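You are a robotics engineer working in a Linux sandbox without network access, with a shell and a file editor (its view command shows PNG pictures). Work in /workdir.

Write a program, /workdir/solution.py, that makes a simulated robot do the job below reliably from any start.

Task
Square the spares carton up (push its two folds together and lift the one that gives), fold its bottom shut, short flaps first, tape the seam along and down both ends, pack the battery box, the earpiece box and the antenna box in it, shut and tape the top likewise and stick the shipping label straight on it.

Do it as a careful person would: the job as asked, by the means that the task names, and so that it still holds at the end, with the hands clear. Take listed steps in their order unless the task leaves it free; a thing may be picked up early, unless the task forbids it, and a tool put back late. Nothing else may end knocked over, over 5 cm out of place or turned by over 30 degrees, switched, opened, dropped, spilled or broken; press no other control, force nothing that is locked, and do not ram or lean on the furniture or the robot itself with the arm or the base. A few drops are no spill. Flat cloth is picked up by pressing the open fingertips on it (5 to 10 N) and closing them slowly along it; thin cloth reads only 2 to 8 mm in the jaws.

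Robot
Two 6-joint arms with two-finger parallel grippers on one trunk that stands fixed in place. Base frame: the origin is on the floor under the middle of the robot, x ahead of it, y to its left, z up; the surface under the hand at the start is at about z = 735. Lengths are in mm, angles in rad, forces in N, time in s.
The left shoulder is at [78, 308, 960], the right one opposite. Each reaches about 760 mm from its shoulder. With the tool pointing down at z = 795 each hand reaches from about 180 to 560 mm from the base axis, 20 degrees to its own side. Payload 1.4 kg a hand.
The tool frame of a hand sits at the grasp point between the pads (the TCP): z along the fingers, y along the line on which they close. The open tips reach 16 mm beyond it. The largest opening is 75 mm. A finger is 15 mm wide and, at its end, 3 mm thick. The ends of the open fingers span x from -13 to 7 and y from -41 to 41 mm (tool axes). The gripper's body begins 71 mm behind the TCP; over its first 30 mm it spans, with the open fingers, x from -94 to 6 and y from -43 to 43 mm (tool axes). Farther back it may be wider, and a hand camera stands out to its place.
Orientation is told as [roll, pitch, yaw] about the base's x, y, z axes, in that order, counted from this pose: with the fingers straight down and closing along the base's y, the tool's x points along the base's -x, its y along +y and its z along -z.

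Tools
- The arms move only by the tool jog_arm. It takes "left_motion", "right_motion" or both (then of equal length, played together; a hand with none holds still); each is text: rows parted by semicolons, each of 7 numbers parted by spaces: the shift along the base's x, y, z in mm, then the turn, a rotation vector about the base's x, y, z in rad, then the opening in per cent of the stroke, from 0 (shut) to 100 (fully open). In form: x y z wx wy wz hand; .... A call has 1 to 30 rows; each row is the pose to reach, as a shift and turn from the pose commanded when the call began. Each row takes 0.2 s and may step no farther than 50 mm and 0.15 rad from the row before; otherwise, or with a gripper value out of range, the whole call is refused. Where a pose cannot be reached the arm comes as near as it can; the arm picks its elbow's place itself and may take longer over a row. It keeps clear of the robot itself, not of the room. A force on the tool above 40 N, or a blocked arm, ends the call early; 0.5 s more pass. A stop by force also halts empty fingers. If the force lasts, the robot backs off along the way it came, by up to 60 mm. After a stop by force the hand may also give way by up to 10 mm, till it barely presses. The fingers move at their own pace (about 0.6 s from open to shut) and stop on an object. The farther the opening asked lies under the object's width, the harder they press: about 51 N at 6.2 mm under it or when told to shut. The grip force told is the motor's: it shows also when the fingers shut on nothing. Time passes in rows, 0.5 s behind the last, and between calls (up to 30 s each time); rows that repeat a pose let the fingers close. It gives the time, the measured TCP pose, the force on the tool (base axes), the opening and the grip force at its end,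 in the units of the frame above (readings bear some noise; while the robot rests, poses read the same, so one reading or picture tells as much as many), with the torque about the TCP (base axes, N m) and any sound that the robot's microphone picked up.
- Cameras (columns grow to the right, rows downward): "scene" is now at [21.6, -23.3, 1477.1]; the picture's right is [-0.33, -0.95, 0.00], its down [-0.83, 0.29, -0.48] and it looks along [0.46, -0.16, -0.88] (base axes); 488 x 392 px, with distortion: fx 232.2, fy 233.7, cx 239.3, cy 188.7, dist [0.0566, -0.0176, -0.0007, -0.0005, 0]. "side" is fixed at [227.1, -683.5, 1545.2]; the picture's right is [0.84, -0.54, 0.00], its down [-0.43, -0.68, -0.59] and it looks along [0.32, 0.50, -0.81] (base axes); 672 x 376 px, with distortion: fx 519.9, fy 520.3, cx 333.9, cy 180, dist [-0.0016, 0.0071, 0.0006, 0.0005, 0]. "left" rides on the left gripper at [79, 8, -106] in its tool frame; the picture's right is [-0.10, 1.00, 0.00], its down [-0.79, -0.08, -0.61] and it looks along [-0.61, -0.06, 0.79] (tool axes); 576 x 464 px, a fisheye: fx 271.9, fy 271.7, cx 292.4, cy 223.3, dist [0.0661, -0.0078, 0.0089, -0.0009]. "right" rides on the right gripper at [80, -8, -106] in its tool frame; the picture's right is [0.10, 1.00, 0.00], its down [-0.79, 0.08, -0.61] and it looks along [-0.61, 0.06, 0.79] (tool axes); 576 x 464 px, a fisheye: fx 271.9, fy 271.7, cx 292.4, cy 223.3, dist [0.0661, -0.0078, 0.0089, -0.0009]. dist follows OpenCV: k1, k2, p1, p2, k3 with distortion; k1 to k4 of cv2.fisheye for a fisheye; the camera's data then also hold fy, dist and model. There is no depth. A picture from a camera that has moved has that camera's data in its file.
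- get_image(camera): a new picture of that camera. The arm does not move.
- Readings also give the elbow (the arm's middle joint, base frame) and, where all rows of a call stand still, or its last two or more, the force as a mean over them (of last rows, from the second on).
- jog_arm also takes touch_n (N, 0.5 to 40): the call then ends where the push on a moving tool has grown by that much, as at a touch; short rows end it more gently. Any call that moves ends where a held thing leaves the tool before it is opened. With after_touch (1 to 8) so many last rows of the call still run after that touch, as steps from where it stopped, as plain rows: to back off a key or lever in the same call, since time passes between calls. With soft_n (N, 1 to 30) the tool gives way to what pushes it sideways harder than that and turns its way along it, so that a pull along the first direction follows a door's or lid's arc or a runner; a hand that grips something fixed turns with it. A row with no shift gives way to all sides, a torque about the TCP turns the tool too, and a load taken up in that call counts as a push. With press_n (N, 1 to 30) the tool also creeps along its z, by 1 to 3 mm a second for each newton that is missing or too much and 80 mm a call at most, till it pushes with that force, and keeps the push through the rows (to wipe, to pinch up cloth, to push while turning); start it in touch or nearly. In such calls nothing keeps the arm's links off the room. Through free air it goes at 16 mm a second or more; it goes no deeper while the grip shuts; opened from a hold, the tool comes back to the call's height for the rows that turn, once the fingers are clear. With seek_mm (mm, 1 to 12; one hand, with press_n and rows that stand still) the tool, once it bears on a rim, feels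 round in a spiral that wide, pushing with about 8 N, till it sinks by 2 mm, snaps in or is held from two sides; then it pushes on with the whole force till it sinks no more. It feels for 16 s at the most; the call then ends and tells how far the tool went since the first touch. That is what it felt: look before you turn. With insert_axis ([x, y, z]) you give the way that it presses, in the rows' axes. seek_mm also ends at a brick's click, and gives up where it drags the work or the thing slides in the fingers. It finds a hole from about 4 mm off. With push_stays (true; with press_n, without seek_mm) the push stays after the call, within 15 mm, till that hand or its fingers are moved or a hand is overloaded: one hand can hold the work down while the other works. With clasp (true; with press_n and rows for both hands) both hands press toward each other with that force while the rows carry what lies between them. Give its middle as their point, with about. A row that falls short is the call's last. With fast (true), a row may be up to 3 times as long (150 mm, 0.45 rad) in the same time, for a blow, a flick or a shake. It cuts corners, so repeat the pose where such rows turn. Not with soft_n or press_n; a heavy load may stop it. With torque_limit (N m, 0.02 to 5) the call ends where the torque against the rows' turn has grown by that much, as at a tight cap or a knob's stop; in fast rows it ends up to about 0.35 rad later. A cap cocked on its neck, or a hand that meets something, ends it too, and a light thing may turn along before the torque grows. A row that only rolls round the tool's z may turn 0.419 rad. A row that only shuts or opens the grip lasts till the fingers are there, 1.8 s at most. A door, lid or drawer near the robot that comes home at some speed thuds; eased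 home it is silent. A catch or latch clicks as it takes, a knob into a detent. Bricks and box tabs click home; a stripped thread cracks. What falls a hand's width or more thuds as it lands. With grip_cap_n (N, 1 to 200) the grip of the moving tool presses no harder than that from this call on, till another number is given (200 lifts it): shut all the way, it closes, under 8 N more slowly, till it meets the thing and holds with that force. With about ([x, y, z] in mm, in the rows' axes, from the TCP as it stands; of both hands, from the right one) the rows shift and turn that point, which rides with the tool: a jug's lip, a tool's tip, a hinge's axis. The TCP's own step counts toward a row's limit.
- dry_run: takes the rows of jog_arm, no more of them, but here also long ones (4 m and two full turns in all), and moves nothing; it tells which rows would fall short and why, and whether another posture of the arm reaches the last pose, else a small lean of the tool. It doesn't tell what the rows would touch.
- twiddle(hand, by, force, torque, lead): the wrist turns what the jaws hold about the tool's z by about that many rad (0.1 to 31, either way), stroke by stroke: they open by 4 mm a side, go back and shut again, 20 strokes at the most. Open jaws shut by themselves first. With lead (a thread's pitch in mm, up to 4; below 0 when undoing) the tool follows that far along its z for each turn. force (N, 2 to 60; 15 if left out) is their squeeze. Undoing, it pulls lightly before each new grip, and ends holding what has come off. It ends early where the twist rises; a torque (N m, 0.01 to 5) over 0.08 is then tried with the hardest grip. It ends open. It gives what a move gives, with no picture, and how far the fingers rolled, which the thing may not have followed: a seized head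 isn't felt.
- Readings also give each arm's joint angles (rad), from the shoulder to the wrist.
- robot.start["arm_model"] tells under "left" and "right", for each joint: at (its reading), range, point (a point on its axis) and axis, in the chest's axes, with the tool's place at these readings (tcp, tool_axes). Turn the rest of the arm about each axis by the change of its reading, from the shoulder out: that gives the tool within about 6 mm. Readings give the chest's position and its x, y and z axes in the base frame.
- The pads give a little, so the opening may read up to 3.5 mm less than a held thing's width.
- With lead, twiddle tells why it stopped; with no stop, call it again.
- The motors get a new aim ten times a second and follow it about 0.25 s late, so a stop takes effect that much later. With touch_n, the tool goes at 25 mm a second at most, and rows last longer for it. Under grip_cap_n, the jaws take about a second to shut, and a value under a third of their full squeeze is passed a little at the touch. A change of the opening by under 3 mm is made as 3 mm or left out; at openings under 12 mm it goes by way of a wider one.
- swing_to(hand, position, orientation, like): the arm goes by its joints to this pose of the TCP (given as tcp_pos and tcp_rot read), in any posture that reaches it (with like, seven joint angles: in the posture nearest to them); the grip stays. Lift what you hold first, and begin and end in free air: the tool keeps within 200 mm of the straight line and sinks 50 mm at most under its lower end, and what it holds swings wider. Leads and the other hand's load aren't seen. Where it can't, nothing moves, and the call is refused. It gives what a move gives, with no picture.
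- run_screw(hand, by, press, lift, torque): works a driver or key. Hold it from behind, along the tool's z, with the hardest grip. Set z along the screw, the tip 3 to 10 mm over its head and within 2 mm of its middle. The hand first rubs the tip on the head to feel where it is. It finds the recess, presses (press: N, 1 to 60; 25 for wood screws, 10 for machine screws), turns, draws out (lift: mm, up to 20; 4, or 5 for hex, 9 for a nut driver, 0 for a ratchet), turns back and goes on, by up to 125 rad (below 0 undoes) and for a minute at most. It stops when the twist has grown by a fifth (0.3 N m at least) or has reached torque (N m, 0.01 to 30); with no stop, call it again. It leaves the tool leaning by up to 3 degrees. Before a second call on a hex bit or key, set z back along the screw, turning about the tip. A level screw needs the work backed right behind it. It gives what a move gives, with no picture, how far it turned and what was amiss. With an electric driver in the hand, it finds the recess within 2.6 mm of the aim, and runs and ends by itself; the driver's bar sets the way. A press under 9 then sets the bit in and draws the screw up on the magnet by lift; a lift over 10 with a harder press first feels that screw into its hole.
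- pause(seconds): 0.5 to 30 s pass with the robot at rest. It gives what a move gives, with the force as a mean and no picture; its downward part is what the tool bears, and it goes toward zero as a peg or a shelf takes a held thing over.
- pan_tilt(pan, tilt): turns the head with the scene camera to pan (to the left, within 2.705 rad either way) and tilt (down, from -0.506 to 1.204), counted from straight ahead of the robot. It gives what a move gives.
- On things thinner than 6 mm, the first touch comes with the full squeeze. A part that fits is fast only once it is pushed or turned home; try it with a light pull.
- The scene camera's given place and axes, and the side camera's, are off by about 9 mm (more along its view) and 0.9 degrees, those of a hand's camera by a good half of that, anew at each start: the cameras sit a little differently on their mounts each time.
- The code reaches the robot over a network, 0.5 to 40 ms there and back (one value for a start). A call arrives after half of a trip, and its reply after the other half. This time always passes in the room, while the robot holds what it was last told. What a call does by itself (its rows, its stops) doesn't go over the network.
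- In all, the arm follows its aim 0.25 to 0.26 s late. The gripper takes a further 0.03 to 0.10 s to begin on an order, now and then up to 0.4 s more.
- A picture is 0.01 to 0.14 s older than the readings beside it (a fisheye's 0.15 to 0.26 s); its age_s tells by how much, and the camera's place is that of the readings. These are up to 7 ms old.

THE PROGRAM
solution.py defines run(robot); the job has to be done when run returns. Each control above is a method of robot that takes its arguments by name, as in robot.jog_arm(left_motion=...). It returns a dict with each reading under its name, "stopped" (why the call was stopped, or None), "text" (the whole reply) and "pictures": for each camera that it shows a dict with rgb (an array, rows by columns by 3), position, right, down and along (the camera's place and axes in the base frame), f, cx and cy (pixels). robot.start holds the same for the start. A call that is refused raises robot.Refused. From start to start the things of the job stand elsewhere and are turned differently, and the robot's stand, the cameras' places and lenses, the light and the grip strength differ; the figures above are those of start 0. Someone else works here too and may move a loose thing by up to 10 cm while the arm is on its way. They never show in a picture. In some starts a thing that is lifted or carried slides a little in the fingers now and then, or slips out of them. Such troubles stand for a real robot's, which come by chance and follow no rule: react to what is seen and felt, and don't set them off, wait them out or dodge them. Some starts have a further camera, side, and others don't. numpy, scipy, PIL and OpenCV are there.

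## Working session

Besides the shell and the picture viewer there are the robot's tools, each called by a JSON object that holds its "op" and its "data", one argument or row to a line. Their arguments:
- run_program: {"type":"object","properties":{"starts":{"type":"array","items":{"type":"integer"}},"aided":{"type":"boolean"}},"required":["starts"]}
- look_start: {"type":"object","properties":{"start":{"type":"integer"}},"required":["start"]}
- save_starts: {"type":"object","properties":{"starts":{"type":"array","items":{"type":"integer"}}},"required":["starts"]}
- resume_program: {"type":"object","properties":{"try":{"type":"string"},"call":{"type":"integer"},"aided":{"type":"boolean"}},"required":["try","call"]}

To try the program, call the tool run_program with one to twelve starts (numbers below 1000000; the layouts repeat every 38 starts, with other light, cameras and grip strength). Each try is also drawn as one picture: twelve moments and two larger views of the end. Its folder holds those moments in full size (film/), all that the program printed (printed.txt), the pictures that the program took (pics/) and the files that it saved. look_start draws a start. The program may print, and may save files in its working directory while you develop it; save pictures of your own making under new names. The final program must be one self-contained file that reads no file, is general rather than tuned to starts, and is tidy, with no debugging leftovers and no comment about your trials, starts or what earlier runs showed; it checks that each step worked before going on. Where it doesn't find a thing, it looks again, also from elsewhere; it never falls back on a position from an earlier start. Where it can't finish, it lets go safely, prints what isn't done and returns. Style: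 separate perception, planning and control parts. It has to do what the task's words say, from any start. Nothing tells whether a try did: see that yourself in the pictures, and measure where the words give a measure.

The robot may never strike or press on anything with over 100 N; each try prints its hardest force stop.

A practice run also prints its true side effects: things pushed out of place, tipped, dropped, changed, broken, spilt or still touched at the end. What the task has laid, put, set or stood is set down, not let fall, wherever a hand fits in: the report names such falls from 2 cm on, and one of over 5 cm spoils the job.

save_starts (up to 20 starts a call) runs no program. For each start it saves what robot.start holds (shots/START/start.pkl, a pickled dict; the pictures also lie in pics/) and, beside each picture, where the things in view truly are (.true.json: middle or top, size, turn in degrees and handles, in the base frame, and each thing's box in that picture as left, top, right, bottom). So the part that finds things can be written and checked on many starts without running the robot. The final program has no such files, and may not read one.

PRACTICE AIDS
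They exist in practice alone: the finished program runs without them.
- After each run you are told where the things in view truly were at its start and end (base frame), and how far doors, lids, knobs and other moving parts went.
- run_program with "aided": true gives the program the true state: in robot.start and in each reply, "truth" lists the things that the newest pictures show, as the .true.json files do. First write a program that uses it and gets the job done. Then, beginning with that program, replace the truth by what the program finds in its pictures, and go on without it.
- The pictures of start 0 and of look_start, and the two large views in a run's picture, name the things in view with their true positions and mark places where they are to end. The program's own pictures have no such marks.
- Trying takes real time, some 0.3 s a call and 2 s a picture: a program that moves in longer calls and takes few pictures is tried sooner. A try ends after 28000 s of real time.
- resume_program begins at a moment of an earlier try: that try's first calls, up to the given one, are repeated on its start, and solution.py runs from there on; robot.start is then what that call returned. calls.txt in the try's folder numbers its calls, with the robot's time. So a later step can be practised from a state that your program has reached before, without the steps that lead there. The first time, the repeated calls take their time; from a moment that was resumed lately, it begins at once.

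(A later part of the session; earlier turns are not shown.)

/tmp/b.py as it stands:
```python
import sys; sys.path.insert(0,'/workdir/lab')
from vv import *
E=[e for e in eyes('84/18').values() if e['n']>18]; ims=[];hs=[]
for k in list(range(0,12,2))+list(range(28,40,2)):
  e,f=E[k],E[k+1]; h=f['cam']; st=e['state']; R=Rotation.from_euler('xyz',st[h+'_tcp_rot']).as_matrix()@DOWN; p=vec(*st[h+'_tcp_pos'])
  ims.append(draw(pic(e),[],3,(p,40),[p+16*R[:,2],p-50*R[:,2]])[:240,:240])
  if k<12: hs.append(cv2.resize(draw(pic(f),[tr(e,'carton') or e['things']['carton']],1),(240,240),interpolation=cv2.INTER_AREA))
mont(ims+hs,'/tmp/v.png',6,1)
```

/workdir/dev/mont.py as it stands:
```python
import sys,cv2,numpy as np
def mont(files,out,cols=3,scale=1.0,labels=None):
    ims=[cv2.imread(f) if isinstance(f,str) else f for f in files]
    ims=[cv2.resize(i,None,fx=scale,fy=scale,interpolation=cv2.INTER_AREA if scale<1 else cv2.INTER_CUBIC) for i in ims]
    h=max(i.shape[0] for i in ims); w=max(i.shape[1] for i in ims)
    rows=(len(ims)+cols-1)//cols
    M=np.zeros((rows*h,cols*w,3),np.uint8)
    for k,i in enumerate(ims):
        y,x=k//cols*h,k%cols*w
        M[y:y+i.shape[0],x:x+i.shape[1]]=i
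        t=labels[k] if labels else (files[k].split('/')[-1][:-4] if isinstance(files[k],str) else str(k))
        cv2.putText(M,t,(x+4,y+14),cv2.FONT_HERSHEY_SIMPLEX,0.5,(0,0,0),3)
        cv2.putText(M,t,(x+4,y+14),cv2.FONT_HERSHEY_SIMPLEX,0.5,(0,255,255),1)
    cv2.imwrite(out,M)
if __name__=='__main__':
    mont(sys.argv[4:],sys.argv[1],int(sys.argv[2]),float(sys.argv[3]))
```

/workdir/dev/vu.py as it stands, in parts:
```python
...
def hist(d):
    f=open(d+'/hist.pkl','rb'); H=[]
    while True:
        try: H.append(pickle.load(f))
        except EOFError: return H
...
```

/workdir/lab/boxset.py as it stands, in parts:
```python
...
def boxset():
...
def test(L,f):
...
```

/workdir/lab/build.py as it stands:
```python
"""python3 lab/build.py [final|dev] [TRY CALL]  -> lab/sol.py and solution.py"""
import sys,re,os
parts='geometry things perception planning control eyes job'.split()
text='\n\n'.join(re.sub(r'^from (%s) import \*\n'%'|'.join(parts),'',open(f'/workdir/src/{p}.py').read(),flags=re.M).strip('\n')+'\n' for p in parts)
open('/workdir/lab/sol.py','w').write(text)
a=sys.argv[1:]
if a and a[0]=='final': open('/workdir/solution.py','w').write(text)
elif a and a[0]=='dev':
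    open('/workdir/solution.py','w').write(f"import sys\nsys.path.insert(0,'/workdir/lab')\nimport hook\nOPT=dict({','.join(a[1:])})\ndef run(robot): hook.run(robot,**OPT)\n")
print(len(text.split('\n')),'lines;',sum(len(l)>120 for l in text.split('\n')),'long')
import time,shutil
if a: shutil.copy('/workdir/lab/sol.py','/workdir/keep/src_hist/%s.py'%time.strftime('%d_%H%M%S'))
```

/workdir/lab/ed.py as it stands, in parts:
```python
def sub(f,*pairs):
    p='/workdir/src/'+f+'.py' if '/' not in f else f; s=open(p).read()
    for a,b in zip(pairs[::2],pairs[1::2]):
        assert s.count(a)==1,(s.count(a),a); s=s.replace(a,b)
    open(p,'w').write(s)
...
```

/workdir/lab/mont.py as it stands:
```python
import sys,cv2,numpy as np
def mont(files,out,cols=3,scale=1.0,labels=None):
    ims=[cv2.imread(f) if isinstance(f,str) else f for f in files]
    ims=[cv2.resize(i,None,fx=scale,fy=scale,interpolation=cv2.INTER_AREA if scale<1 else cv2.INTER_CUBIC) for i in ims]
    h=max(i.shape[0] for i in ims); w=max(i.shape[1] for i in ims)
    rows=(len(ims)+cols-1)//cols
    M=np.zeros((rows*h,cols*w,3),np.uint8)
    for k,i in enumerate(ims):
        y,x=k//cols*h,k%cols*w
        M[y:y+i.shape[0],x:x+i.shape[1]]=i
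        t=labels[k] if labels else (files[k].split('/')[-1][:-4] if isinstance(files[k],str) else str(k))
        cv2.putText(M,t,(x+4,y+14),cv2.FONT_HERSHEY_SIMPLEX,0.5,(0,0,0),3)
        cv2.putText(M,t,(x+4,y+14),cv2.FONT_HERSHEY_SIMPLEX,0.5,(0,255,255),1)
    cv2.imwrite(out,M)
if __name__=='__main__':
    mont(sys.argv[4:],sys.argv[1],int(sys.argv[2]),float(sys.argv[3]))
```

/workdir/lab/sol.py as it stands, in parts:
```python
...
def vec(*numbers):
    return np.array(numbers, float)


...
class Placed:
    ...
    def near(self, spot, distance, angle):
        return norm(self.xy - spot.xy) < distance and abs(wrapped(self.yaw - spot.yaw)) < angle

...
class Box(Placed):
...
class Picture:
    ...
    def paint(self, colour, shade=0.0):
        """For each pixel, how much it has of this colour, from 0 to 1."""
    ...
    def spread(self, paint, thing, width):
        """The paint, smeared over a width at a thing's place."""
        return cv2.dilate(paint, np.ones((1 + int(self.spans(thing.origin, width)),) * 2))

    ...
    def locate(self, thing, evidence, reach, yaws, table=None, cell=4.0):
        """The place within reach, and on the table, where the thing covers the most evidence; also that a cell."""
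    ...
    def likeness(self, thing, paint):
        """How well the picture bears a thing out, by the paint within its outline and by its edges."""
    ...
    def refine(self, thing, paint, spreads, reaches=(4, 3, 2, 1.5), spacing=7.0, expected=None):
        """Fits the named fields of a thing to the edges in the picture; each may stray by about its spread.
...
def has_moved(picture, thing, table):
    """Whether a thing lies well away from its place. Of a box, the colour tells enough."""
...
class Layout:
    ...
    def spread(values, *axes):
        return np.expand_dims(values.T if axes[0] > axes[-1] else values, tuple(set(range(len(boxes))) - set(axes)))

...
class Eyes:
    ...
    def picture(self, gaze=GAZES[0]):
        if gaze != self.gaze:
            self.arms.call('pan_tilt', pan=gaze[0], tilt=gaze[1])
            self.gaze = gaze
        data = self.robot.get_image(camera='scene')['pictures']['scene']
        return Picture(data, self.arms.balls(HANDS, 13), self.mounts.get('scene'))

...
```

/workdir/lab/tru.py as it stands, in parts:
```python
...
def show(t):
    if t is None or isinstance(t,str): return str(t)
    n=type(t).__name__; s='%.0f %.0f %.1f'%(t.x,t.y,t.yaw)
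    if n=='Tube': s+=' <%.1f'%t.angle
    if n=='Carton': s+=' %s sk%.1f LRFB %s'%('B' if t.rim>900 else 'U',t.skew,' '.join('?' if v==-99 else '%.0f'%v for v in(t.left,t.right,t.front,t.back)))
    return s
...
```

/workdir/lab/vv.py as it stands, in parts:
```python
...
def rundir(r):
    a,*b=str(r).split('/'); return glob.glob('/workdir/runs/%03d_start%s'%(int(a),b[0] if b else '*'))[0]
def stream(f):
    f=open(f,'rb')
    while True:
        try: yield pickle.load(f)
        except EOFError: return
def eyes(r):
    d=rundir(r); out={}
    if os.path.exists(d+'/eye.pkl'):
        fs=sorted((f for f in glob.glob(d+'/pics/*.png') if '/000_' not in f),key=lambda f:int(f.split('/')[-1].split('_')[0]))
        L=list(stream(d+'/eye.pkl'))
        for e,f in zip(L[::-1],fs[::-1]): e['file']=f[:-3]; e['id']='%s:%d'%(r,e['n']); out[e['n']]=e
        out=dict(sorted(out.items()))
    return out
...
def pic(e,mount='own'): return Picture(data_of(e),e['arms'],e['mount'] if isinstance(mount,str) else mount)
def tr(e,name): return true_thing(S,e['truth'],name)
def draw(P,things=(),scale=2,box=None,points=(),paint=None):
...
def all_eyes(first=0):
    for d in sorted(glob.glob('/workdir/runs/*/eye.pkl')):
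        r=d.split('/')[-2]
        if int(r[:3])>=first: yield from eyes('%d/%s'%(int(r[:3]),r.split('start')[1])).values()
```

```bash
cd /workdir; cat lab/vv.py; cat lab/lg.sh lab/tp.sh lab/sum.sh; cat lab/why.py; cat lab/ed.py
```

```text
"""viewing runs"""
import sys,glob,json,pickle,os,io
sys.path.insert(0,'/workdir/lab')
import sol as S
from sol import *
from tru import *
from mont import mont
np.set_printoptions(precision=1,suppress=True,linewidth=200)
def rundir(r):
    a,*b=str(r).split('/'); return glob.glob('/workdir/runs/%03d_start%s'%(int(a),b[0] if b else '*'))[0]
def stream(f):
    f=open(f,'rb')
    while True:
        try: yield pickle.load(f)
        except EOFError: return
def eyes(r):
    d=rundir(r); out={}
    if os.path.exists(d+'/eye.pkl'):
        fs=sorted((f for f in glob.glob(d+'/pics/*.png') if '/000_' not in f),key=lambda f:int(f.split('/')[-1].split('_')[0]))
        L=list(stream(d+'/eye.pkl'))
        for e,f in zip(L[::-1],fs[::-1]): e['file']=f[:-3]; e['id']='%s:%d'%(r,e['n']); out[e['n']]=e
        out=dict(sorted(out.items()))
    return out
def data_of(e):
    f=e['file']; j=dict(e.get('data') or json.load(open(f+'json'))); FLAWS.update(e.get('flaws',{})); j['rgb']=cv2.imread(f+'png')[...,::-1].copy(); return j
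def pic(e,mount='own'): return Picture(data_of(e),e['arms'],e['mount'] if isinstance(mount,str) else mount)
def tr(e,name): return true_thing(S,e['truth'],name)
def draw(P,things=(),scale=2,box=None,points=(),paint=None):
    im=P.rgb.astype(np.uint8)[...,::-1] if paint is None else np.dstack([(255*np.clip(paint,0,1)).astype(np.uint8)]*3)
    im=cv2.resize(im,None,fx=scale,fy=scale,interpolation=cv2.INTER_CUBIC)
    dot=lambda p,c,r=4:cv2.circle(im,tuple((((p+.5)*scale-.5)*4).round().astype(int).tolist()),r,c,-1,cv2.LINE_AA,2)
    for t in things:
        if t is None or isinstance(t,str): continue
        F=t.faces(); (f,c,s),ac,ol=P.edges(F,7.); px=P.camera.project(F[f,c]*(1-s)+F[f,(c+1)%4]*s)
        for p,o in zip(px,ol): dot(p,(0,255,0) if o else (255,255,0))
    for p in points: dot(P.camera.project(np.array(p)),(255,0,255),6)
    if box is not None:
        if len(box)==2:
            c=P.camera.project(np.array(box[0])); r=box[1]; box=(c[0]-r,c[1]-r,c[0]+r,c[1]+r)
        x0,y0,x1,y1=[int(max(v,0)*scale) for v in box]; im=im[y0:y1,x0:x1]
    return im
def shot(i,cam='scene'):
    st=pickle.load(open(f'/workdir/shots/{i}/start.pkl','rb')); return st['pictures'][cam],st
if __name__=='__main__':
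    E=eyes(sys.argv[1]); ns=[int(x) for x in sys.argv[4:]]
    mont([draw(pic(E[n]),[t for k,t in E[n]['things'].items()],float(sys.argv[3])) for n in ns],'/tmp/v.png',int(sys.argv[2]),1,['%d %s'%(n,E[n]['who']) for n in ns])
def arms_of(st):
    A=Arms.__new__(Arms); A.state=st; A.loads=dict.fromkeys(HANDS,Load()); return A.balls(HANDS,13)
def shot_truth(i,cam='scene'): return {t['name']:t for t in json.load(open(glob.glob(f'/workdir/shots/{i}/pics/*{cam}.true.json')[0]))['things']}
def job_at(r,n=None):
    import hook
    L=[k for k in hook.records(rundir(r).split('/')[-1]) if n is None or k[0]<=n]; j=L[-1][2]; FLAWS.update(j.flaws); return j
def all_eyes(first=0):
    for d in sorted(glob.glob('/workdir/runs/*/eye.pkl')):
        r=d.split('/')[-2]
        if int(r[:3])>=first: yield from eyes('%d/%s'%(int(r[:3]),r.split('start')[1])).values()
#!/bin/bash
# lg.sh RUN[/START] [from] [to] : log without pictures
r=${1%%/*}; s='*'; [[ $1 == */* ]] && s=${1##*/}
awk -v a=${2:-0} -v b=${3:-99999} '/^#[0-9]/{n=substr($1,2)+0} n>=a&&n<=b' /workdir/runs/$(printf %03d $((10#$r)))_start$s/log.txt | grep -v " pic \|see_boxes  \|^#[0-9]* t[0-9]* see_[a-z<_]*  [LR]" | sed 's/  */ /g; s/\[ /[/g; s/ w0.0//g; s/<[a-z_]* / /' | cut -c1-${W:-150}
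#!/bin/bash
W=170 /workdir/lab/lg.sh $@ | grep "aim \|ROLLER\|TAPED\|^==\|^!!" | sed 's/\. / /g; s/\.\]/]/g'
#!/bin/bash
# sum.sh RUN : steps and troubles of each start
for d in /workdir/runs/$(printf %03d $((10#$1)))_start*; do echo -n "${d##*start}: "; awk '/^== END/{printf "END %s %s %s",$3,$4,$6; next} /^==/{for(i=1;i<=NF;i++) if($i~/^@/) c=$i; if($2!=l) printf "| %s%s ",$2,c; else printf "%s ",c; l=$2} /^!!/{s=$0; sub(/^!! (Trouble: )?/,"",s); printf "[%s] ",substr(s,1,70)} /Error/{printf "[%s] ",$0}' $d/log.txt; echo; done
from vv import *
names=['u1','u2','u3','elb','f0','f1','f2','f3','wrist','motor','h200','h150','h92a','h92b','cam','cam2']+['fi']*8
def why(w,things,tool=SHUT_HAND):
    q,m=solve(w.hand,w.p,w.R); M,r=arm_balls(w.hand,q,tool); o=[]
    for k,t in things.items():
        g=np.min([b.gap(M)-r for b in t.blocks()],0); i,j=np.unravel_index(g.argmin(),g.shape)
        if g.min()<25: o.append('%s %d %s@%d'%(k,g.min(),names[j],i))
    print(w.hand,round(w.score,2),m.round(2),clearance(w.hand,q,tool,[]).round(),*o)
if __name__=='__main__':
  for run in('95/2','95/27'):
    j=job_at(run); print(j.carton,j.layout.flat,j.things['gun'],j.layout.aside,j.layout.suits(j.carton),np.round(list(j.layout.flat_scores(j.layout.flat)),2),sep='\n')
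    for w in squaring_ways(j.carton,j.arms.obstacles('carton')): why(w,j.things)
def sub(f,*pairs):
    p='/workdir/src/'+f+'.py' if '/' not in f else f; s=open(p).read()
    for a,b in zip(pairs[::2],pairs[1::2]):
        assert s.count(a)==1,(s.count(a),a); s=s.replace(a,b)
    open(p,'w').write(s)
def cut(f,a,b,new):
    p='/workdir/src/'+f+'.py' if '/' not in f else f; s=open(p).read()
    assert s.count(a)==1,(s.count(a),a); i=s.index(a); j=s.index(b,i+1) if b else len(s); open(p,'w').write(s[:i]+new+s[j:])
```

```bash
cd /workdir; lab/sum.sh 96
```

```text
0: @0 | 1@66 @75 | 2@77 @87 @98 [the earpiece box is not between the fingers.] @110 @125 @141 @172 | 3@175 @182 | 4@184 @193 [the right hand cannot reach [ 418. -116. 1006.].] @205 @213 [the back flap does not give.] @222 @230 @238 @246 @254 @264 @274 | 5@276 [a move ended early: stopped in row 5 (left hand): the arm was blocked ] @300 [the tape gun's handle is not between the fingers.] @314 [a move ended early: stopped in row 5 (left hand): the arm was blocked ] @340 [a move ended early: stopped in row 5 (left hand): the arm was blocked ] @367 [the carton is not where it was.] [Not done: tape the bottom; turn the carton over; pack the boxes; fold ] END @382 t729 real836
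18: @0 | 1@66 @74 @84 | 2@86 [the earpiece box is not between the fingers.] @97 @108 @119 @130 @141 @156 @187 @206 | 3@209 @216 | 4@218 @227 @237 @245 @255 @265 | 5@267 @278 [a move ended early: stopped in row 5 (left hand): the arm was blocked ] @303 [a move ended early: stopped in row 5 (left hand): the arm was blocked ] @330 [the carton is not where it was.] @343 [the carton is not where it was.] [Not done: tape the bottom; turn the carton over; pack the boxes; fold ] END @357 t686 real768
2: @0 | 1@66 @75 | 2@77 @87 @98 @113 @144 | 3@147 @154 | 4@156 @165 [the right arm has no room to fold a short flap.] @167 [the right arm has no room to fold a short flap.] @168 [the right arm has no room to fold a short flap.] END @169 t318 real392
27: @0 | 1@66 @75 | 2@77 @87 @98 @113 [a move ended early: stopped in row 2 (left hand): the force on the too] @134 @152 [a move ended early: stopped in row 2 (left hand): the force on the too] @169 @202 | 3@205 @212 | 4@214 @223 [the right hand cannot reach [ 434. -103. 1006.].] @235 @243 @253 [the fingertips slipped off the back flap.] @264 @274 | 5@276 @329 [the right arm has no room to look at the tape.] @332 [the right arm has no room to look at the tape.] @334 [the right arm has no room to look at the tape.] END @336 t598 real748
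3: @0 | 1@66 @74 [the gun is not where it was.] @82 @91 | 2@93 @103 @114 @125 [the carton is not where it was.] @139 @154 @185 | 3@188 @195 | 4@197 @206 @216 @224 @234 @244 | 5@246 [a move ended early: stopped in row 5 (left hand): the arm was blocked ] @270 [a move ended early: stopped in row 5 (left hand): the arm was blocked ] @297 [the carton is not where it was.] @310 [the carton is not where it was.] @322 [the carton is not where it was.] END @328 t605 real669
5: @0 | 1@66 @75 | 2@77 @87 @98 @113 @144 | 3@147 @154 | 4@156 @165 @175 @183 @193 @203 | 5@205 [a move ended early: stopped in row 5 (left hand): the arm was blocked ] @229 [a move ended early: stopped in row 5 (left hand): the arm was blocked ] @256 [the tape gun's handle is not between the fingers.] @269 [FALLBACK gun] [FALLBACK gun] [the gun is not where it was.] @304 [FALLBACK gun] [FALLBACK gun] [the tape gun's handle is not between the fingers.] [a move ended early: right hand out of reach, approached as far as the ] [Not done: tape the bottom; turn the carton over; pack the boxes; fold ] END @347 t588 real659
6: @0 | 1@66 @75 | 2@77 @87 @98 @128 | 3@131 @138 | 4@140 @149 @159 @167 @177 @187 | 5@189 [a move ended early: stopped in row 5 (left hand): the arm was blocked ] @213 [a move ended early: stopped in row 5 (left hand): the arm was blocked ] @240 [the carton is not where it was.] @253 [the carton is not where it was.] @265 [the fingertips slipped off the carton.] [Not done: tape the bottom; turn the carton over; pack the boxes; fold ] END @283 t540 real617
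7: @0 | 1@66 @75 | 2@77 @87 @98 @113 @144 | 3@147 @154 | 4@156 @165 @175 @183 @193 @203 | 5@205 [a move ended early: stopped in row 5 (left hand): the arm was blocked ] @229 [a move ended early: stopped in row 5 (left hand): the arm was blocked ] @256 @270 [a move ended early: stopped in row 5 (left hand): the arm was blocked ] END @284 t538 real649
```

```bash
cd /workdir; W=190 lab/lg.sh 96/0 100 118; W=190 lab/lg.sh 96/18 88 104
```

```text
 SEE carton 500 -191 -89.6 <0.6 | true 500 -195 -90.0 <2.0
 SEE battery box 536 86 153.1 | true 537 85 -28.0
 SEE earpiece box 561 157 79.7 | true 570 159 157.0
 SEE antenna box 388 116 66.7 | true 388 114 -113.0
#104 t138 grip_box L[560 154 818] F[-7 1 0] w74.9 
#106 t140 grip_box L[565 151 786] F[7 -1 5] w74.9 
#107 t147 grip_box L[562 151 786] F[-3 1 4] 
!! Trouble: the earpiece box is not between the fingers.
#108 t148 let_go L[562 151 786] F[-2 1 4] 
#109 t149 let_go L[563 174 818] F[-3 0 -2] 
#110 t150 let_go L[565 182 861] F[-9 1 -1] 
== 2 square the carton up @110 t150 cpu23 real210
 SEE carton 500 -191 -89.6 <0.7 | true 500 -195 -90.0 <2.0
 SEE battery box 536 86 153.3 | true 537 85 -28.0
 SEE earpiece box 591 150 167.5 | true 591 149 166.0
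 SEE antenna box 388 116 66.5 | true 388 114 -113.0
#116 t161 drag L[481 -137 812] F[-4 4 1] 
#117 t164 drag R[503 -426 800] F[-3 2 2] 
 SEE battery box 456 -61 162.9 | true 454 -61 -18.0
 SEE earpiece box 607 -65 122.7 | true 604 -65 -56.0
 SEE antenna box 445 84 110.3 | true 442 84 110.0
#91 t111 grip_box L[595 -30 802] F[-10 5 2] w75.0 
#93 t113 grip_box L[602 -34 764] F[-3 0 3] w75.0 
#94 t119 grip_box L[598 -32 754] F[-2 1 1] 
!! Trouble: the earpiece box is not between the fingers.
#95 t120 let_go L[598 -32 754] F[-3 2 1] 
#96 t121 let_go L[578 -4 788] F[5 -3 -1] 
#97 t123 let_go L[571 5 857] F[-6 2 0] 
== 2 square the carton up @97 t123 cpu15 real157
 SEE carton 516 -259 -91.1 <1.9 | true 515 -261 -92.0 <2.0
 SEE battery box 456 -61 162.9 | true 454 -61 -18.0
 SEE earpiece box 622 12 121.9 | true 619 12 -57.0
 SEE antenna box 445 84 110.2 | true 442 84 110.0
#103 t132 grip_box L[611 43 804] F[-9 4 1] w75.0 
```

```bash
cd /workdir; export OMP_NUM_THREADS=1 PYTHONPATH=$PYTHONPATH:lab:tmp; cat > tmp/a.py <<'E'
from vv import *
E=eyes('96/18'); e=E[92]; P=pic(e); print(show(tr(e,'earpiece box')), e['things']['earpiece box'], has_moved(P,e['things']['earpiece box'],e['things']['table']))
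a=draw(P,[e['things']['earpiece box']],1)
E0=eyes('96/0'); print([(n,E0[n]['who']) for n in E0 if 96<n<106]); e=E0[102]; P=pic(e); t=tr(e,'earpiece box')
b=draw(P,[],6,(t.origin,38)); c=draw(P,[Box(561,157,79.7,'earpiece box')],6,(t.origin,38),paint=P.paint('earpiece box'))
mont([a,b,c],'/tmp/v.png',3,1)
for n,name,kw,r,who in stream(rundir('96/18')+'/hist.pkl'):
    if 88<=n<=97 and r.get('truth'): print(n,name,[t['centre'] for t in r['truth'] if 'earp' in t['name']])
E
python3 tmp/a.py
```

```text
617 -9 -55.0 Box(x=606.7085102165385, y=-65.22868930812481, yaw=122.73144255664808, name='earpiece box', floor=735.0) False
[(100, 'see_carton<see_lying'), (101, 'see_box<see_boxes'), (102, 'see_box<see_boxes'), (103, 'see_box<see_boxes'), (105, 'grip_box<slide_box')]
88 get_image [[604.0, -65.0, 751.0]]
89 get_image [[604.0, -65.0, 751.0]]
90 get_image [[604.0, -65.0, 751.0]]
91 jog_arm [[617.0, -9.0, 751.0]]
92 get_image [[617.0, -9.0, 751.0]]
93 jog_arm [[622.0, 13.0, 751.0]]
94 jog_arm [[619.0, 12.0, 751.0]]
95 jog_arm [[619.0, 12.0, 751.0]]
96 jog_arm [[619.0, 12.0, 751.0]]
97 jog_arm [[619.0, 12.0, 751.0]]
```

View /tmp/v.png

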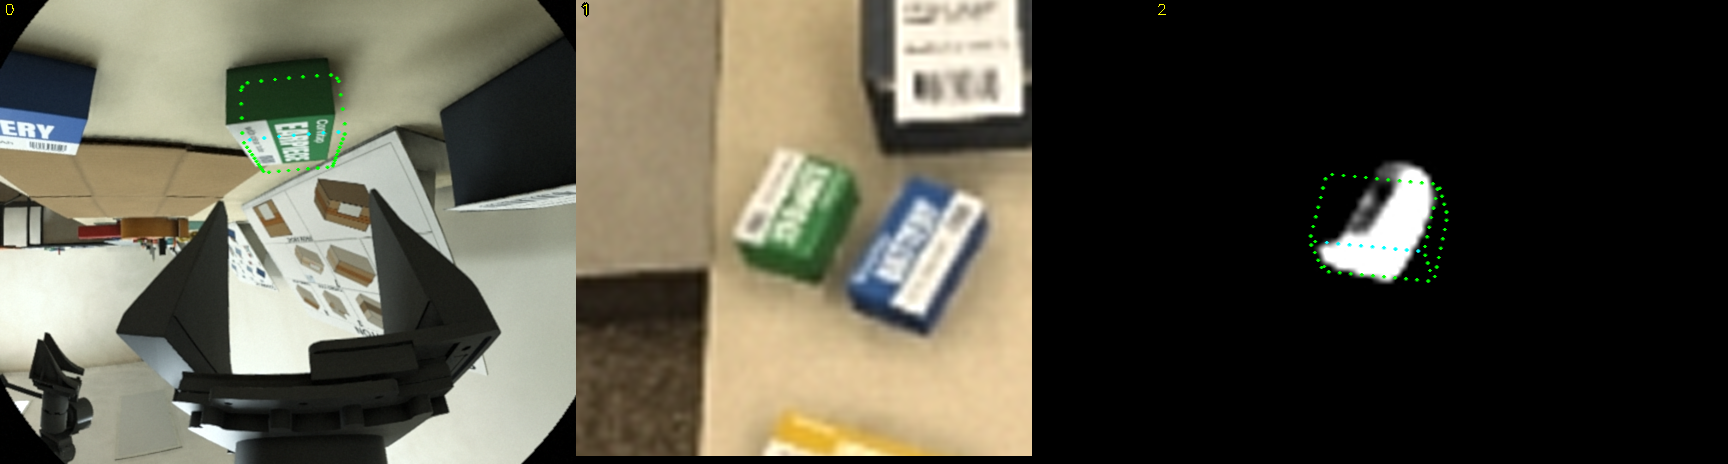

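```bash
cd /workdir; cat lab/boxset.py; cat lab/tru.py | head -70
```

```text
from vv import *
def boxset():
    out=[]; seen=set()
    for d in sorted(glob.glob('/workdir/runs/*/eye.pkl')):
        r=d.split('/')[-2]; r='%d/%s'%(int(r[:3]),r.split('start')[1])
        try: E=eyes(r)
        except Exception as x: continue
        for n,e in E.items():
            if e['cam']=='scene' and e['who'].startswith('see_') and 'table' in e['things']:
                for k in BOX_SIZES:
                    t=tr(e,k)
                    if t is None or abs(t.floor-735)>3 or e['truth'][k]['tilt']>5: continue
                    key=(r.split('/')[1],k,round(t.x/10),round(t.y/10),tuple(np.round(e['data']['along'],1)) if 'data' in e else 0,e['who'][:7])
                    if key in seen or not e['who'].startswith('see_box'): continue
                    seen.add(key); out.append((e['id'],pic(e),t,e['things']['table']))
    for i in sorted(map(int,os.listdir('/workdir/shots'))):
        d,st=shot(i); FLAWS.update(dict.fromkeys(HANDS,Flaw())) if False else None
        P=Picture(d,arms_of(st)); T=shot_truth(i); tb=find_table(P)
        for k in BOX_SIZES:
            t=true_thing(S,T,k)
            if t is not None and tb is not None and P.shows(outline(t.faces())).all(): out.append(('s%d'%i,P,t,tb))
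    return out
def test(L,f):
    bad=[];err=[]
    for i,P,t,tb in L:
        b=f(P,Box(tb.x+190,tb.y-190,0,t.name),300,tb)
        if b is None: bad.append((i,t.name[:3],'none')); continue
        e=np.r_[b.xy-t.xy,wrapped(b.yaw-t.yaw,180)]
        if abs(e[2])>7 or norm(e[:2])>(10 if i[0]!='s' else 40): bad.append((i,t.name[:3],e.round().tolist()))
        elif i[0]!='s': err.append(e)
    print(len(L),'bad',len(bad),bad[:12],'err',np.mean(err,0),np.std(err,0))
"""truth -> my things"""
import numpy as np
def true_carton(S,T):
    c=T.get('spares carton')
    if not c: return None
    if c['tilt']<25:
        ang=next((T[k]['now'] for k in('spares carton left wall','spares carton right wall') if k in T),-1)
        return S.Tube(*c['centre'][:2],c['yaw'],ang)
    if c['tilt']<80: return 'tilt %d w %s'%(c['tilt'],[T[k]['now'] for k in('spares carton left wall','spares carton right wall') if k in T][:1])
    p=np.array(c['centre']); yaw=S.wrapped(c['yaw']+45,180)-45; b=S.rz(yaw)[:,1]
    bw=T.get('spares carton back wall')
    if bw: mid=(p+bw['centre'])/2
    else:
        o=[np.array(t.get('pivot',t.get('centre'))) for k,t in T.items() if k.startswith('spares carton ') and 'flap' in k and 'front' not in k]
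        if not o: return 'wall %s %s'%(c['centre'],c['yaw'])
        mid=p+b*86.5*np.sign((np.mean(o,0)-p)@b)
    K=S.Carton(mid[0],mid[1],yaw,S.RIM_BOTTOM_UP if p[2]>830 else S.RIM_UPRIGHT,0,-99,-99,-99,-99); f={}
    for k,t in T.items():
        if k.startswith('spares carton ') and 'flap' in k and 'pivot' in t and t['pivot'][2]>p[2]+20:
            l=K.local(np.array(t['pivot'])); f[max(S.SIDES,key=lambda s:S.SIDES[s]@(l/[123,88,1]))]=t['now']
    sk=next((T[k]['now'] for k in('spares carton left wall','spares carton right wall') if k in T),90)
    return S.replace(K,skew=sk-90,**f)
def true_thing(S,T,name):
    if name=='carton': return true_carton(S,T)
    k={'gun':'red tape gun','feeder':'shipping label','label':'shipping label'}.get(name,name); t=T.get(k)
    if not t or 'centre' not in t: return None
    x,y,z=t['centre']; yaw=t.get('yaw',0)
    if name=='gun': return S.Gun(x,y,yaw)
    if name=='feeder': return S.Feeder(x,y,S.wrapped(yaw+90))
    if name=='label': return S.Label(x,y,S.wrapped(yaw+90),z)
    if name=='leaflet': return S.Leaflet(x-96,y,yaw+90)
    if name in S.BOX_SIZES: return S.Box(x,y,yaw,name,z-S.BOX_SIZES[name][2]/2)
def show(t):
    if t is None or isinstance(t,str): return str(t)
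    n=type(t).__name__; s='%.0f %.0f %.1f'%(t.x,t.y,t.yaw)
    if n=='Tube': s+=' <%.1f'%t.angle
    if n=='Carton': s+=' %s sk%.1f LRFB %s'%('B' if t.rim>900 else 'U',t.skew,' '.join('?' if v==-99 else '%.0f'%v for v in(t.left,t.right,t.front,t.back)))
    return s
def gun_pose(S,T,K):
    """true roller place in carton axes and (lean, tau, psi)"""
    from scipy.optimize import least_squares
    t=T.get('red tape gun')
    if not t or 'handles' not in t: return None
    c=K.local(np.array(t['centre'])); h=(np.array(t['handles'][0])-t['centre'])@K.R
    Gof=lambda x:S.rz(x[2])@S.rx(x[1])@np.column_stack([(S.sin(x[0]),0,-S.cos(x[0])),(S.cos(x[0]),0,S.sin(x[0])),(0,-1,0)])
    def res(x):
        G=Gof(x); return np.r_[(G@[-93,-17,0]-h)/.4,(np.degrees(np.arccos(G[2,2]))-t['tilt'])/.3,S.wrapped(S.heading(G[:,0])+K.yaw-t['yaw'])/.3]
    x=min((least_squares(res,(35,k,0)) for k in(-3,3)),key=lambda r:r.cost).x
    return c+Gof(x)@S.Gun.ROLLER,x
```

```bash
cd /workdir; export OMP_NUM_THREADS=1 PYTHONPATH=$PYTHONPATH:lab:tmp; cat > tmp/a.py <<'E'
from boxset import *
import time
L=boxset()
test(L,find_box)
def fb(picture, guess, reach, table, excl=True, multi=True):
    hue = picture.paint(guess.name)
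    others = np.max([picture.paint(name) for name in BOX_SIZES if name != guess.name],0) if excl else 0
    paint = np.maximum(hue, picture.paint('pale')*(1-others)) * picture.spread(hue, guess, 70)
    paint = cv2.morphologyEx(paint, cv2.MORPH_CLOSE, np.ones((3, 3)), iterations=2)
    box, cover = picture.locate(guess, hue + paint - 0.55, reach, range(0, 180, 10), table)
    starts=[replace(box, yaw=box.yaw + turn) for turn in (0,-7,7)]
    if multi: starts+=[picture.locate(box, hue + paint - 0.55, 24, [box.yaw+t])[0] for t in (45,70,90,110,135)]
    fits = [picture.refine(b, paint, dict(x=10, y=10, yaw=10), spacing=4.0) for b in starts]
    box, shown, fitting = max(fits, key=lambda fit: picture.likeness(fit[0], paint))
    return box if cover > 0.12 and shown > 25 and fitting > 0.4 else None
for a,b in ((1,0),(0,1),(1,1)):
    t=time.time(); test(L,partial(fb,excl=a,multi=b)); print(time.time()-t)
E
python3 tmp/a.py
```

```text
283 bad 0 [] err [ 1.6  0.9 -0. ] [1.8 1.3 0.8]
283 bad 0 [] err [ 1.6  0.9 -0. ] [1.9 1.3 0.8]
22.669116973876953
283 bad 0 [] err [ 1.6  0.9 -0.1] [1.8 1.3 0.8]
46.89810061454773
283 bad 0 [] err [ 1.6  0.9 -0.1] [1.8 1.3 0.8]
48.2076051235199
```

```bash
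cd /workdir; export OMP_NUM_THREADS=1 PYTHONPATH=$PYTHONPATH:lab:tmp; python3 - <<'E'
s=open('tmp/a.py').read()
s=s.replace("L=boxset()","""L=[]
for r in ('96/0',):
  for n,e in eyes(r).items():
    if e['who'].startswith('see_box'):
        for k in BOX_SIZES: L.append((e['id'],pic(e),tr(e,k),e['things']['table']))
""")
s+="""
e=eyes('96/0')[102]; P=pic(e); t=tr(e,'earpiece box')
mont([draw(P,[],6,(t.origin,38),paint=x) for x in (P.paint('pale'),P.paint('battery box'),P.paint('earpiece box'))],'/tmp/v.png',3,0.7)
"""
open('tmp/b.py','w').write(s)
E
python3 tmp/b.py
```

```text
63 bad 3 [('96/0:101', 'ear', [-13.0, -4.0, -90.0]), ('96/0:102', 'ear', [-9.0, -2.0, -77.0]), ('96/0:103', 'ear', [-13.0, -4.0, -90.0])] err [-0.3  1.6  0.5] [0.4 0.4 0.8]
63 bad 3 [('96/0:101', 'ear', [-13.0, -4.0, -90.0]), ('96/0:102', 'ear', [-4.0, 0.0, -66.0]), ('96/0:103', 'ear', [-13.0, -4.0, -90.0])] err [-0.3  1.6  0.5] [0.4 0.4 0.8]
4.777282238006592
63 bad 0 [] err [-0.3  1.6  0.5] [0.4 0.4 0.9]
10.248137474060059
63 bad 0 [] err [-0.3  1.6  0.5] [0.4 0.4 0.9]
10.914336919784546
```

```bash
cd /workdir; export OMP_NUM_THREADS=1 PYTHONPATH=$PYTHONPATH:lab:tmp; cat > tmp/e.py <<'E'
from ed import *
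sub('perception','''    box, cover = picture.locate(guess, hue + paint - 0.55, reach, range(0, 180, 10), table)
    fits = [picture.refine(replace(box, yaw=box.yaw + turn), paint, dict(x=10, y=10, yaw=10), spacing=4.0)
            for turn in (0, -7, 7)]
''','''    evidence = hue + paint - 0.55
    box, cover = picture.locate(guess, evidence, reach, range(0, 180, 10), table)
    starts = [picture.locate(box, evidence, 24, [box.yaw + turn])[0] for turn in (0, -7, 7, 45, 70, 90, 110, 135)]
    fits = [picture.refine(start, paint, dict(x=10, y=10, yaw=10), spacing=4.0) for start in starts]
''')
E
python3 tmp/e.py; python3 lab/build.py
cat > tmp/a.py <<'E'
from vv import *
ims=[];lab=[]
for e in all_eyes(90):
    w=e['who'].split('<')[0]
    name={'hold_seam':'carton','raise_wall':'carton','drag':'carton','take_gun':'gun'}.get(w)
    if not name or (w=='drag' and 'gun' in e['who']): continue
    P=pic(e); t=e['things'][name]
    paint = P.paint('gun' if name=='gun' else 'brown') - 0.5
    seen, cover = P.locate(t, paint, 120, t.yaw + vec(0, -6, 6, -14, 14, -25, 25), e['things']['table']); c0=P.locate(t, paint, 12, [t.yaw])[1]
    if not seen.near(t,24,10):
        print(e['id'],w,show(t),'|',show(seen)[:18],'| true',show(tr(e,name)),'%.3f %.3f'%(cover,c0))
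        if e['id'] in('96/3:78','96/3:133','96/3:305','96/6:248','96/3:304','96/6:247'): ims.append(draw(P,[t],1.2,paint=0.5*P.paint('gun' if name=='gun' else 'brown')+P.rgb[...,1]/600)); lab.append(e['id'])
mont(ims,'/tmp/v.png',2,1,lab)
E
python3 tmp/a.py
```

```text
2738 lines; 18 long
94/18:77 take_gun 633 -613 3.9 | 605 -609 9.9 | true 626 -615 2.0 0.024 0.026
94/18:113 drag 514 -256 -91.1 <1.7 | 518 -232 -91.1 <1. | true None 0.165 0.164
94/3:105 drag 539 -181 -94.8 <2.4 | 599 -229 -69.8 <2. | true None 0.000 0.000
94/3:118 drag 539 -181 -94.8 <2.3 | 659 -61 -80.8 <2.3 | true None 0.072 0.000
94/3:144 drag 539 -181 -95.1 <2.4 | 651 -61 -120.1 <2. | true None -0.157 -0.264
95/0:83 drag 499 -191 -90.0 <0.7 | 479 -175 -96.0 <0. | true 500 -195 -90.0 <2.0 0.006 0.006
95/0:107 drag 499 -191 -90.0 <0.6 | 527 -219 -90.0 <0. | true None 0.000 0.000
95/0:155 drag 499 -191 -89.9 <0.7 | 439 -143 -89.9 <0. | true None 0.000 0.000
95/18:106 drag 516 -259 -91.2 <1.9 | 536 -239 -66.2 <1. | true 515 -261 -92.0 <2.0 0.021 -0.013
95/18:118 drag 516 -259 -91.2 <1.9 | 544 -235 -66.2 <1. | true 515 -261 -92.0 <2.0 0.020 -0.023
95/18:154 drag 516 -259 -91.3 <1.9 | 556 -235 -66.3 <1. | true 515 -261 -92.0 <2.0 0.018 -0.004
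95/18:181 drag 516 -259 -91.2 <1.9 | 520 -235 -91.2 <1. | true 515 -261 -92.0 <2.0 0.194 0.193
95/18:239 drag 438 -269 -86.4 <1.4 | 426 -249 -100.4 <1 | true 436 -270 -87.0 <2.0 0.020 0.004
95/3:69 take_gun 642 -614 9.9 | 666 -610 9.9 | true 636 -617 9.0 0.355 0.341
95/3:89 drag 538 -181 -95.0 <2.6 | 574 -301 -120.0 <2 | true 537 -185 -95.0 <2.0 0.000 -0.043
95/3:126 drag 538 -180 -95.0 <2.6 | 610 -60 -120.0 <2. | true 537 -185 -95.0 <2.0 -0.229 -0.303
95/6:95 drag 472 -202 -90.7 <1.0 | 440 -106 -90.7 <1. | true None 0.000 0.000
95/7:119 drag 519 -111 -97.4 <2.3 | 547 -151 -122.4 <2 | true 516 -115 -98.0 <2.0 0.000 -0.000
96/0:374 drag 405 -150 -56.0 B sk-4.1 LRFB 90 91 55 55 | 405 -118 -56.0 B s | true 409 -124 -57.0 B sk-2.3 LRFB 89 89 53 53 0.294 0.264
96/18:337 drag 433 -142 -50.5 B sk-1.3 LRFB 87 85 54 55 | 433 -118 -50.5 B s | true 434 -122 -51.0 B sk-0.3 LRFB 88 88 53 53 0.329 0.312
96/18:349 drag 437 -123 -49.9 B sk-1.3 LRFB 87 85 54 54 | 437 -99 -49.9 B sk | true 437 -101 -50.0 B sk-0.6 LRFB 88 88 53 53 0.347 0.329
96/27:286 hold_seam 446 -251 -30.0 B sk-1.6 LRFB 90 93 54 56 | 450 -279 -44.0 B s | true 444 -250 -30.0 B sk0.2 LRFB 90 90 53 53 0.002 -0.002
96/3:78 take_gun 643 -612 -12.9 | 667 -616 -12.9 | true 636 -612 -14.0 0.345 0.332
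96/3:133 drag 540 -181 -95.5 <2.7 | 660 -61 -120.5 <2. | true 537 -185 -95.0 <2.0 -0.186 -0.299
96/3:304 drag 442 -179 -63.8 B sk-2.3 LRFB 85 94 54 55 | 438 -151 -57.8 B s | true 448 -150 -64.0 B sk-1.8 LRFB 89 91 53 53 0.322 0.286
96/3:316 drag 450 -151 -63.8 B sk-2.8 LRFB 85 94 54 55 | 442 -119 -57.8 B s | true 456 -122 -64.0 B sk-2.3 LRFB 89 91 53 54 0.325 0.292
96/3:328 drag 457 -123 -63.9 B sk-3.5 LRFB 85 94 53 55 | 445 -87 -57.9 B sk | true 461 -92 -65.0 B sk-2.3 LRFB 89 91 53 53 0.367 0.311
96/5:302 take_gun 399 -639 47.0 | 519 -519 33.0 | true 399 -639 47.0 0.385 0.222
96/6:247 drag 447 -151 -42.8 B sk-3.4 LRFB 89 88 55 54 | 451 -127 -36.8 B s | true 452 -128 -38.0 B sk-2.3 LRFB 89 89 53 55 0.258 0.234
96/6:259 drag 454 -129 -37.7 B sk-3.4 LRFB 89 88 54 54 | 458 -105 -37.7 B s | true 454 -105 -36.0 B sk-2.3 LRFB 89 89 53 54 0.274 0.253
```

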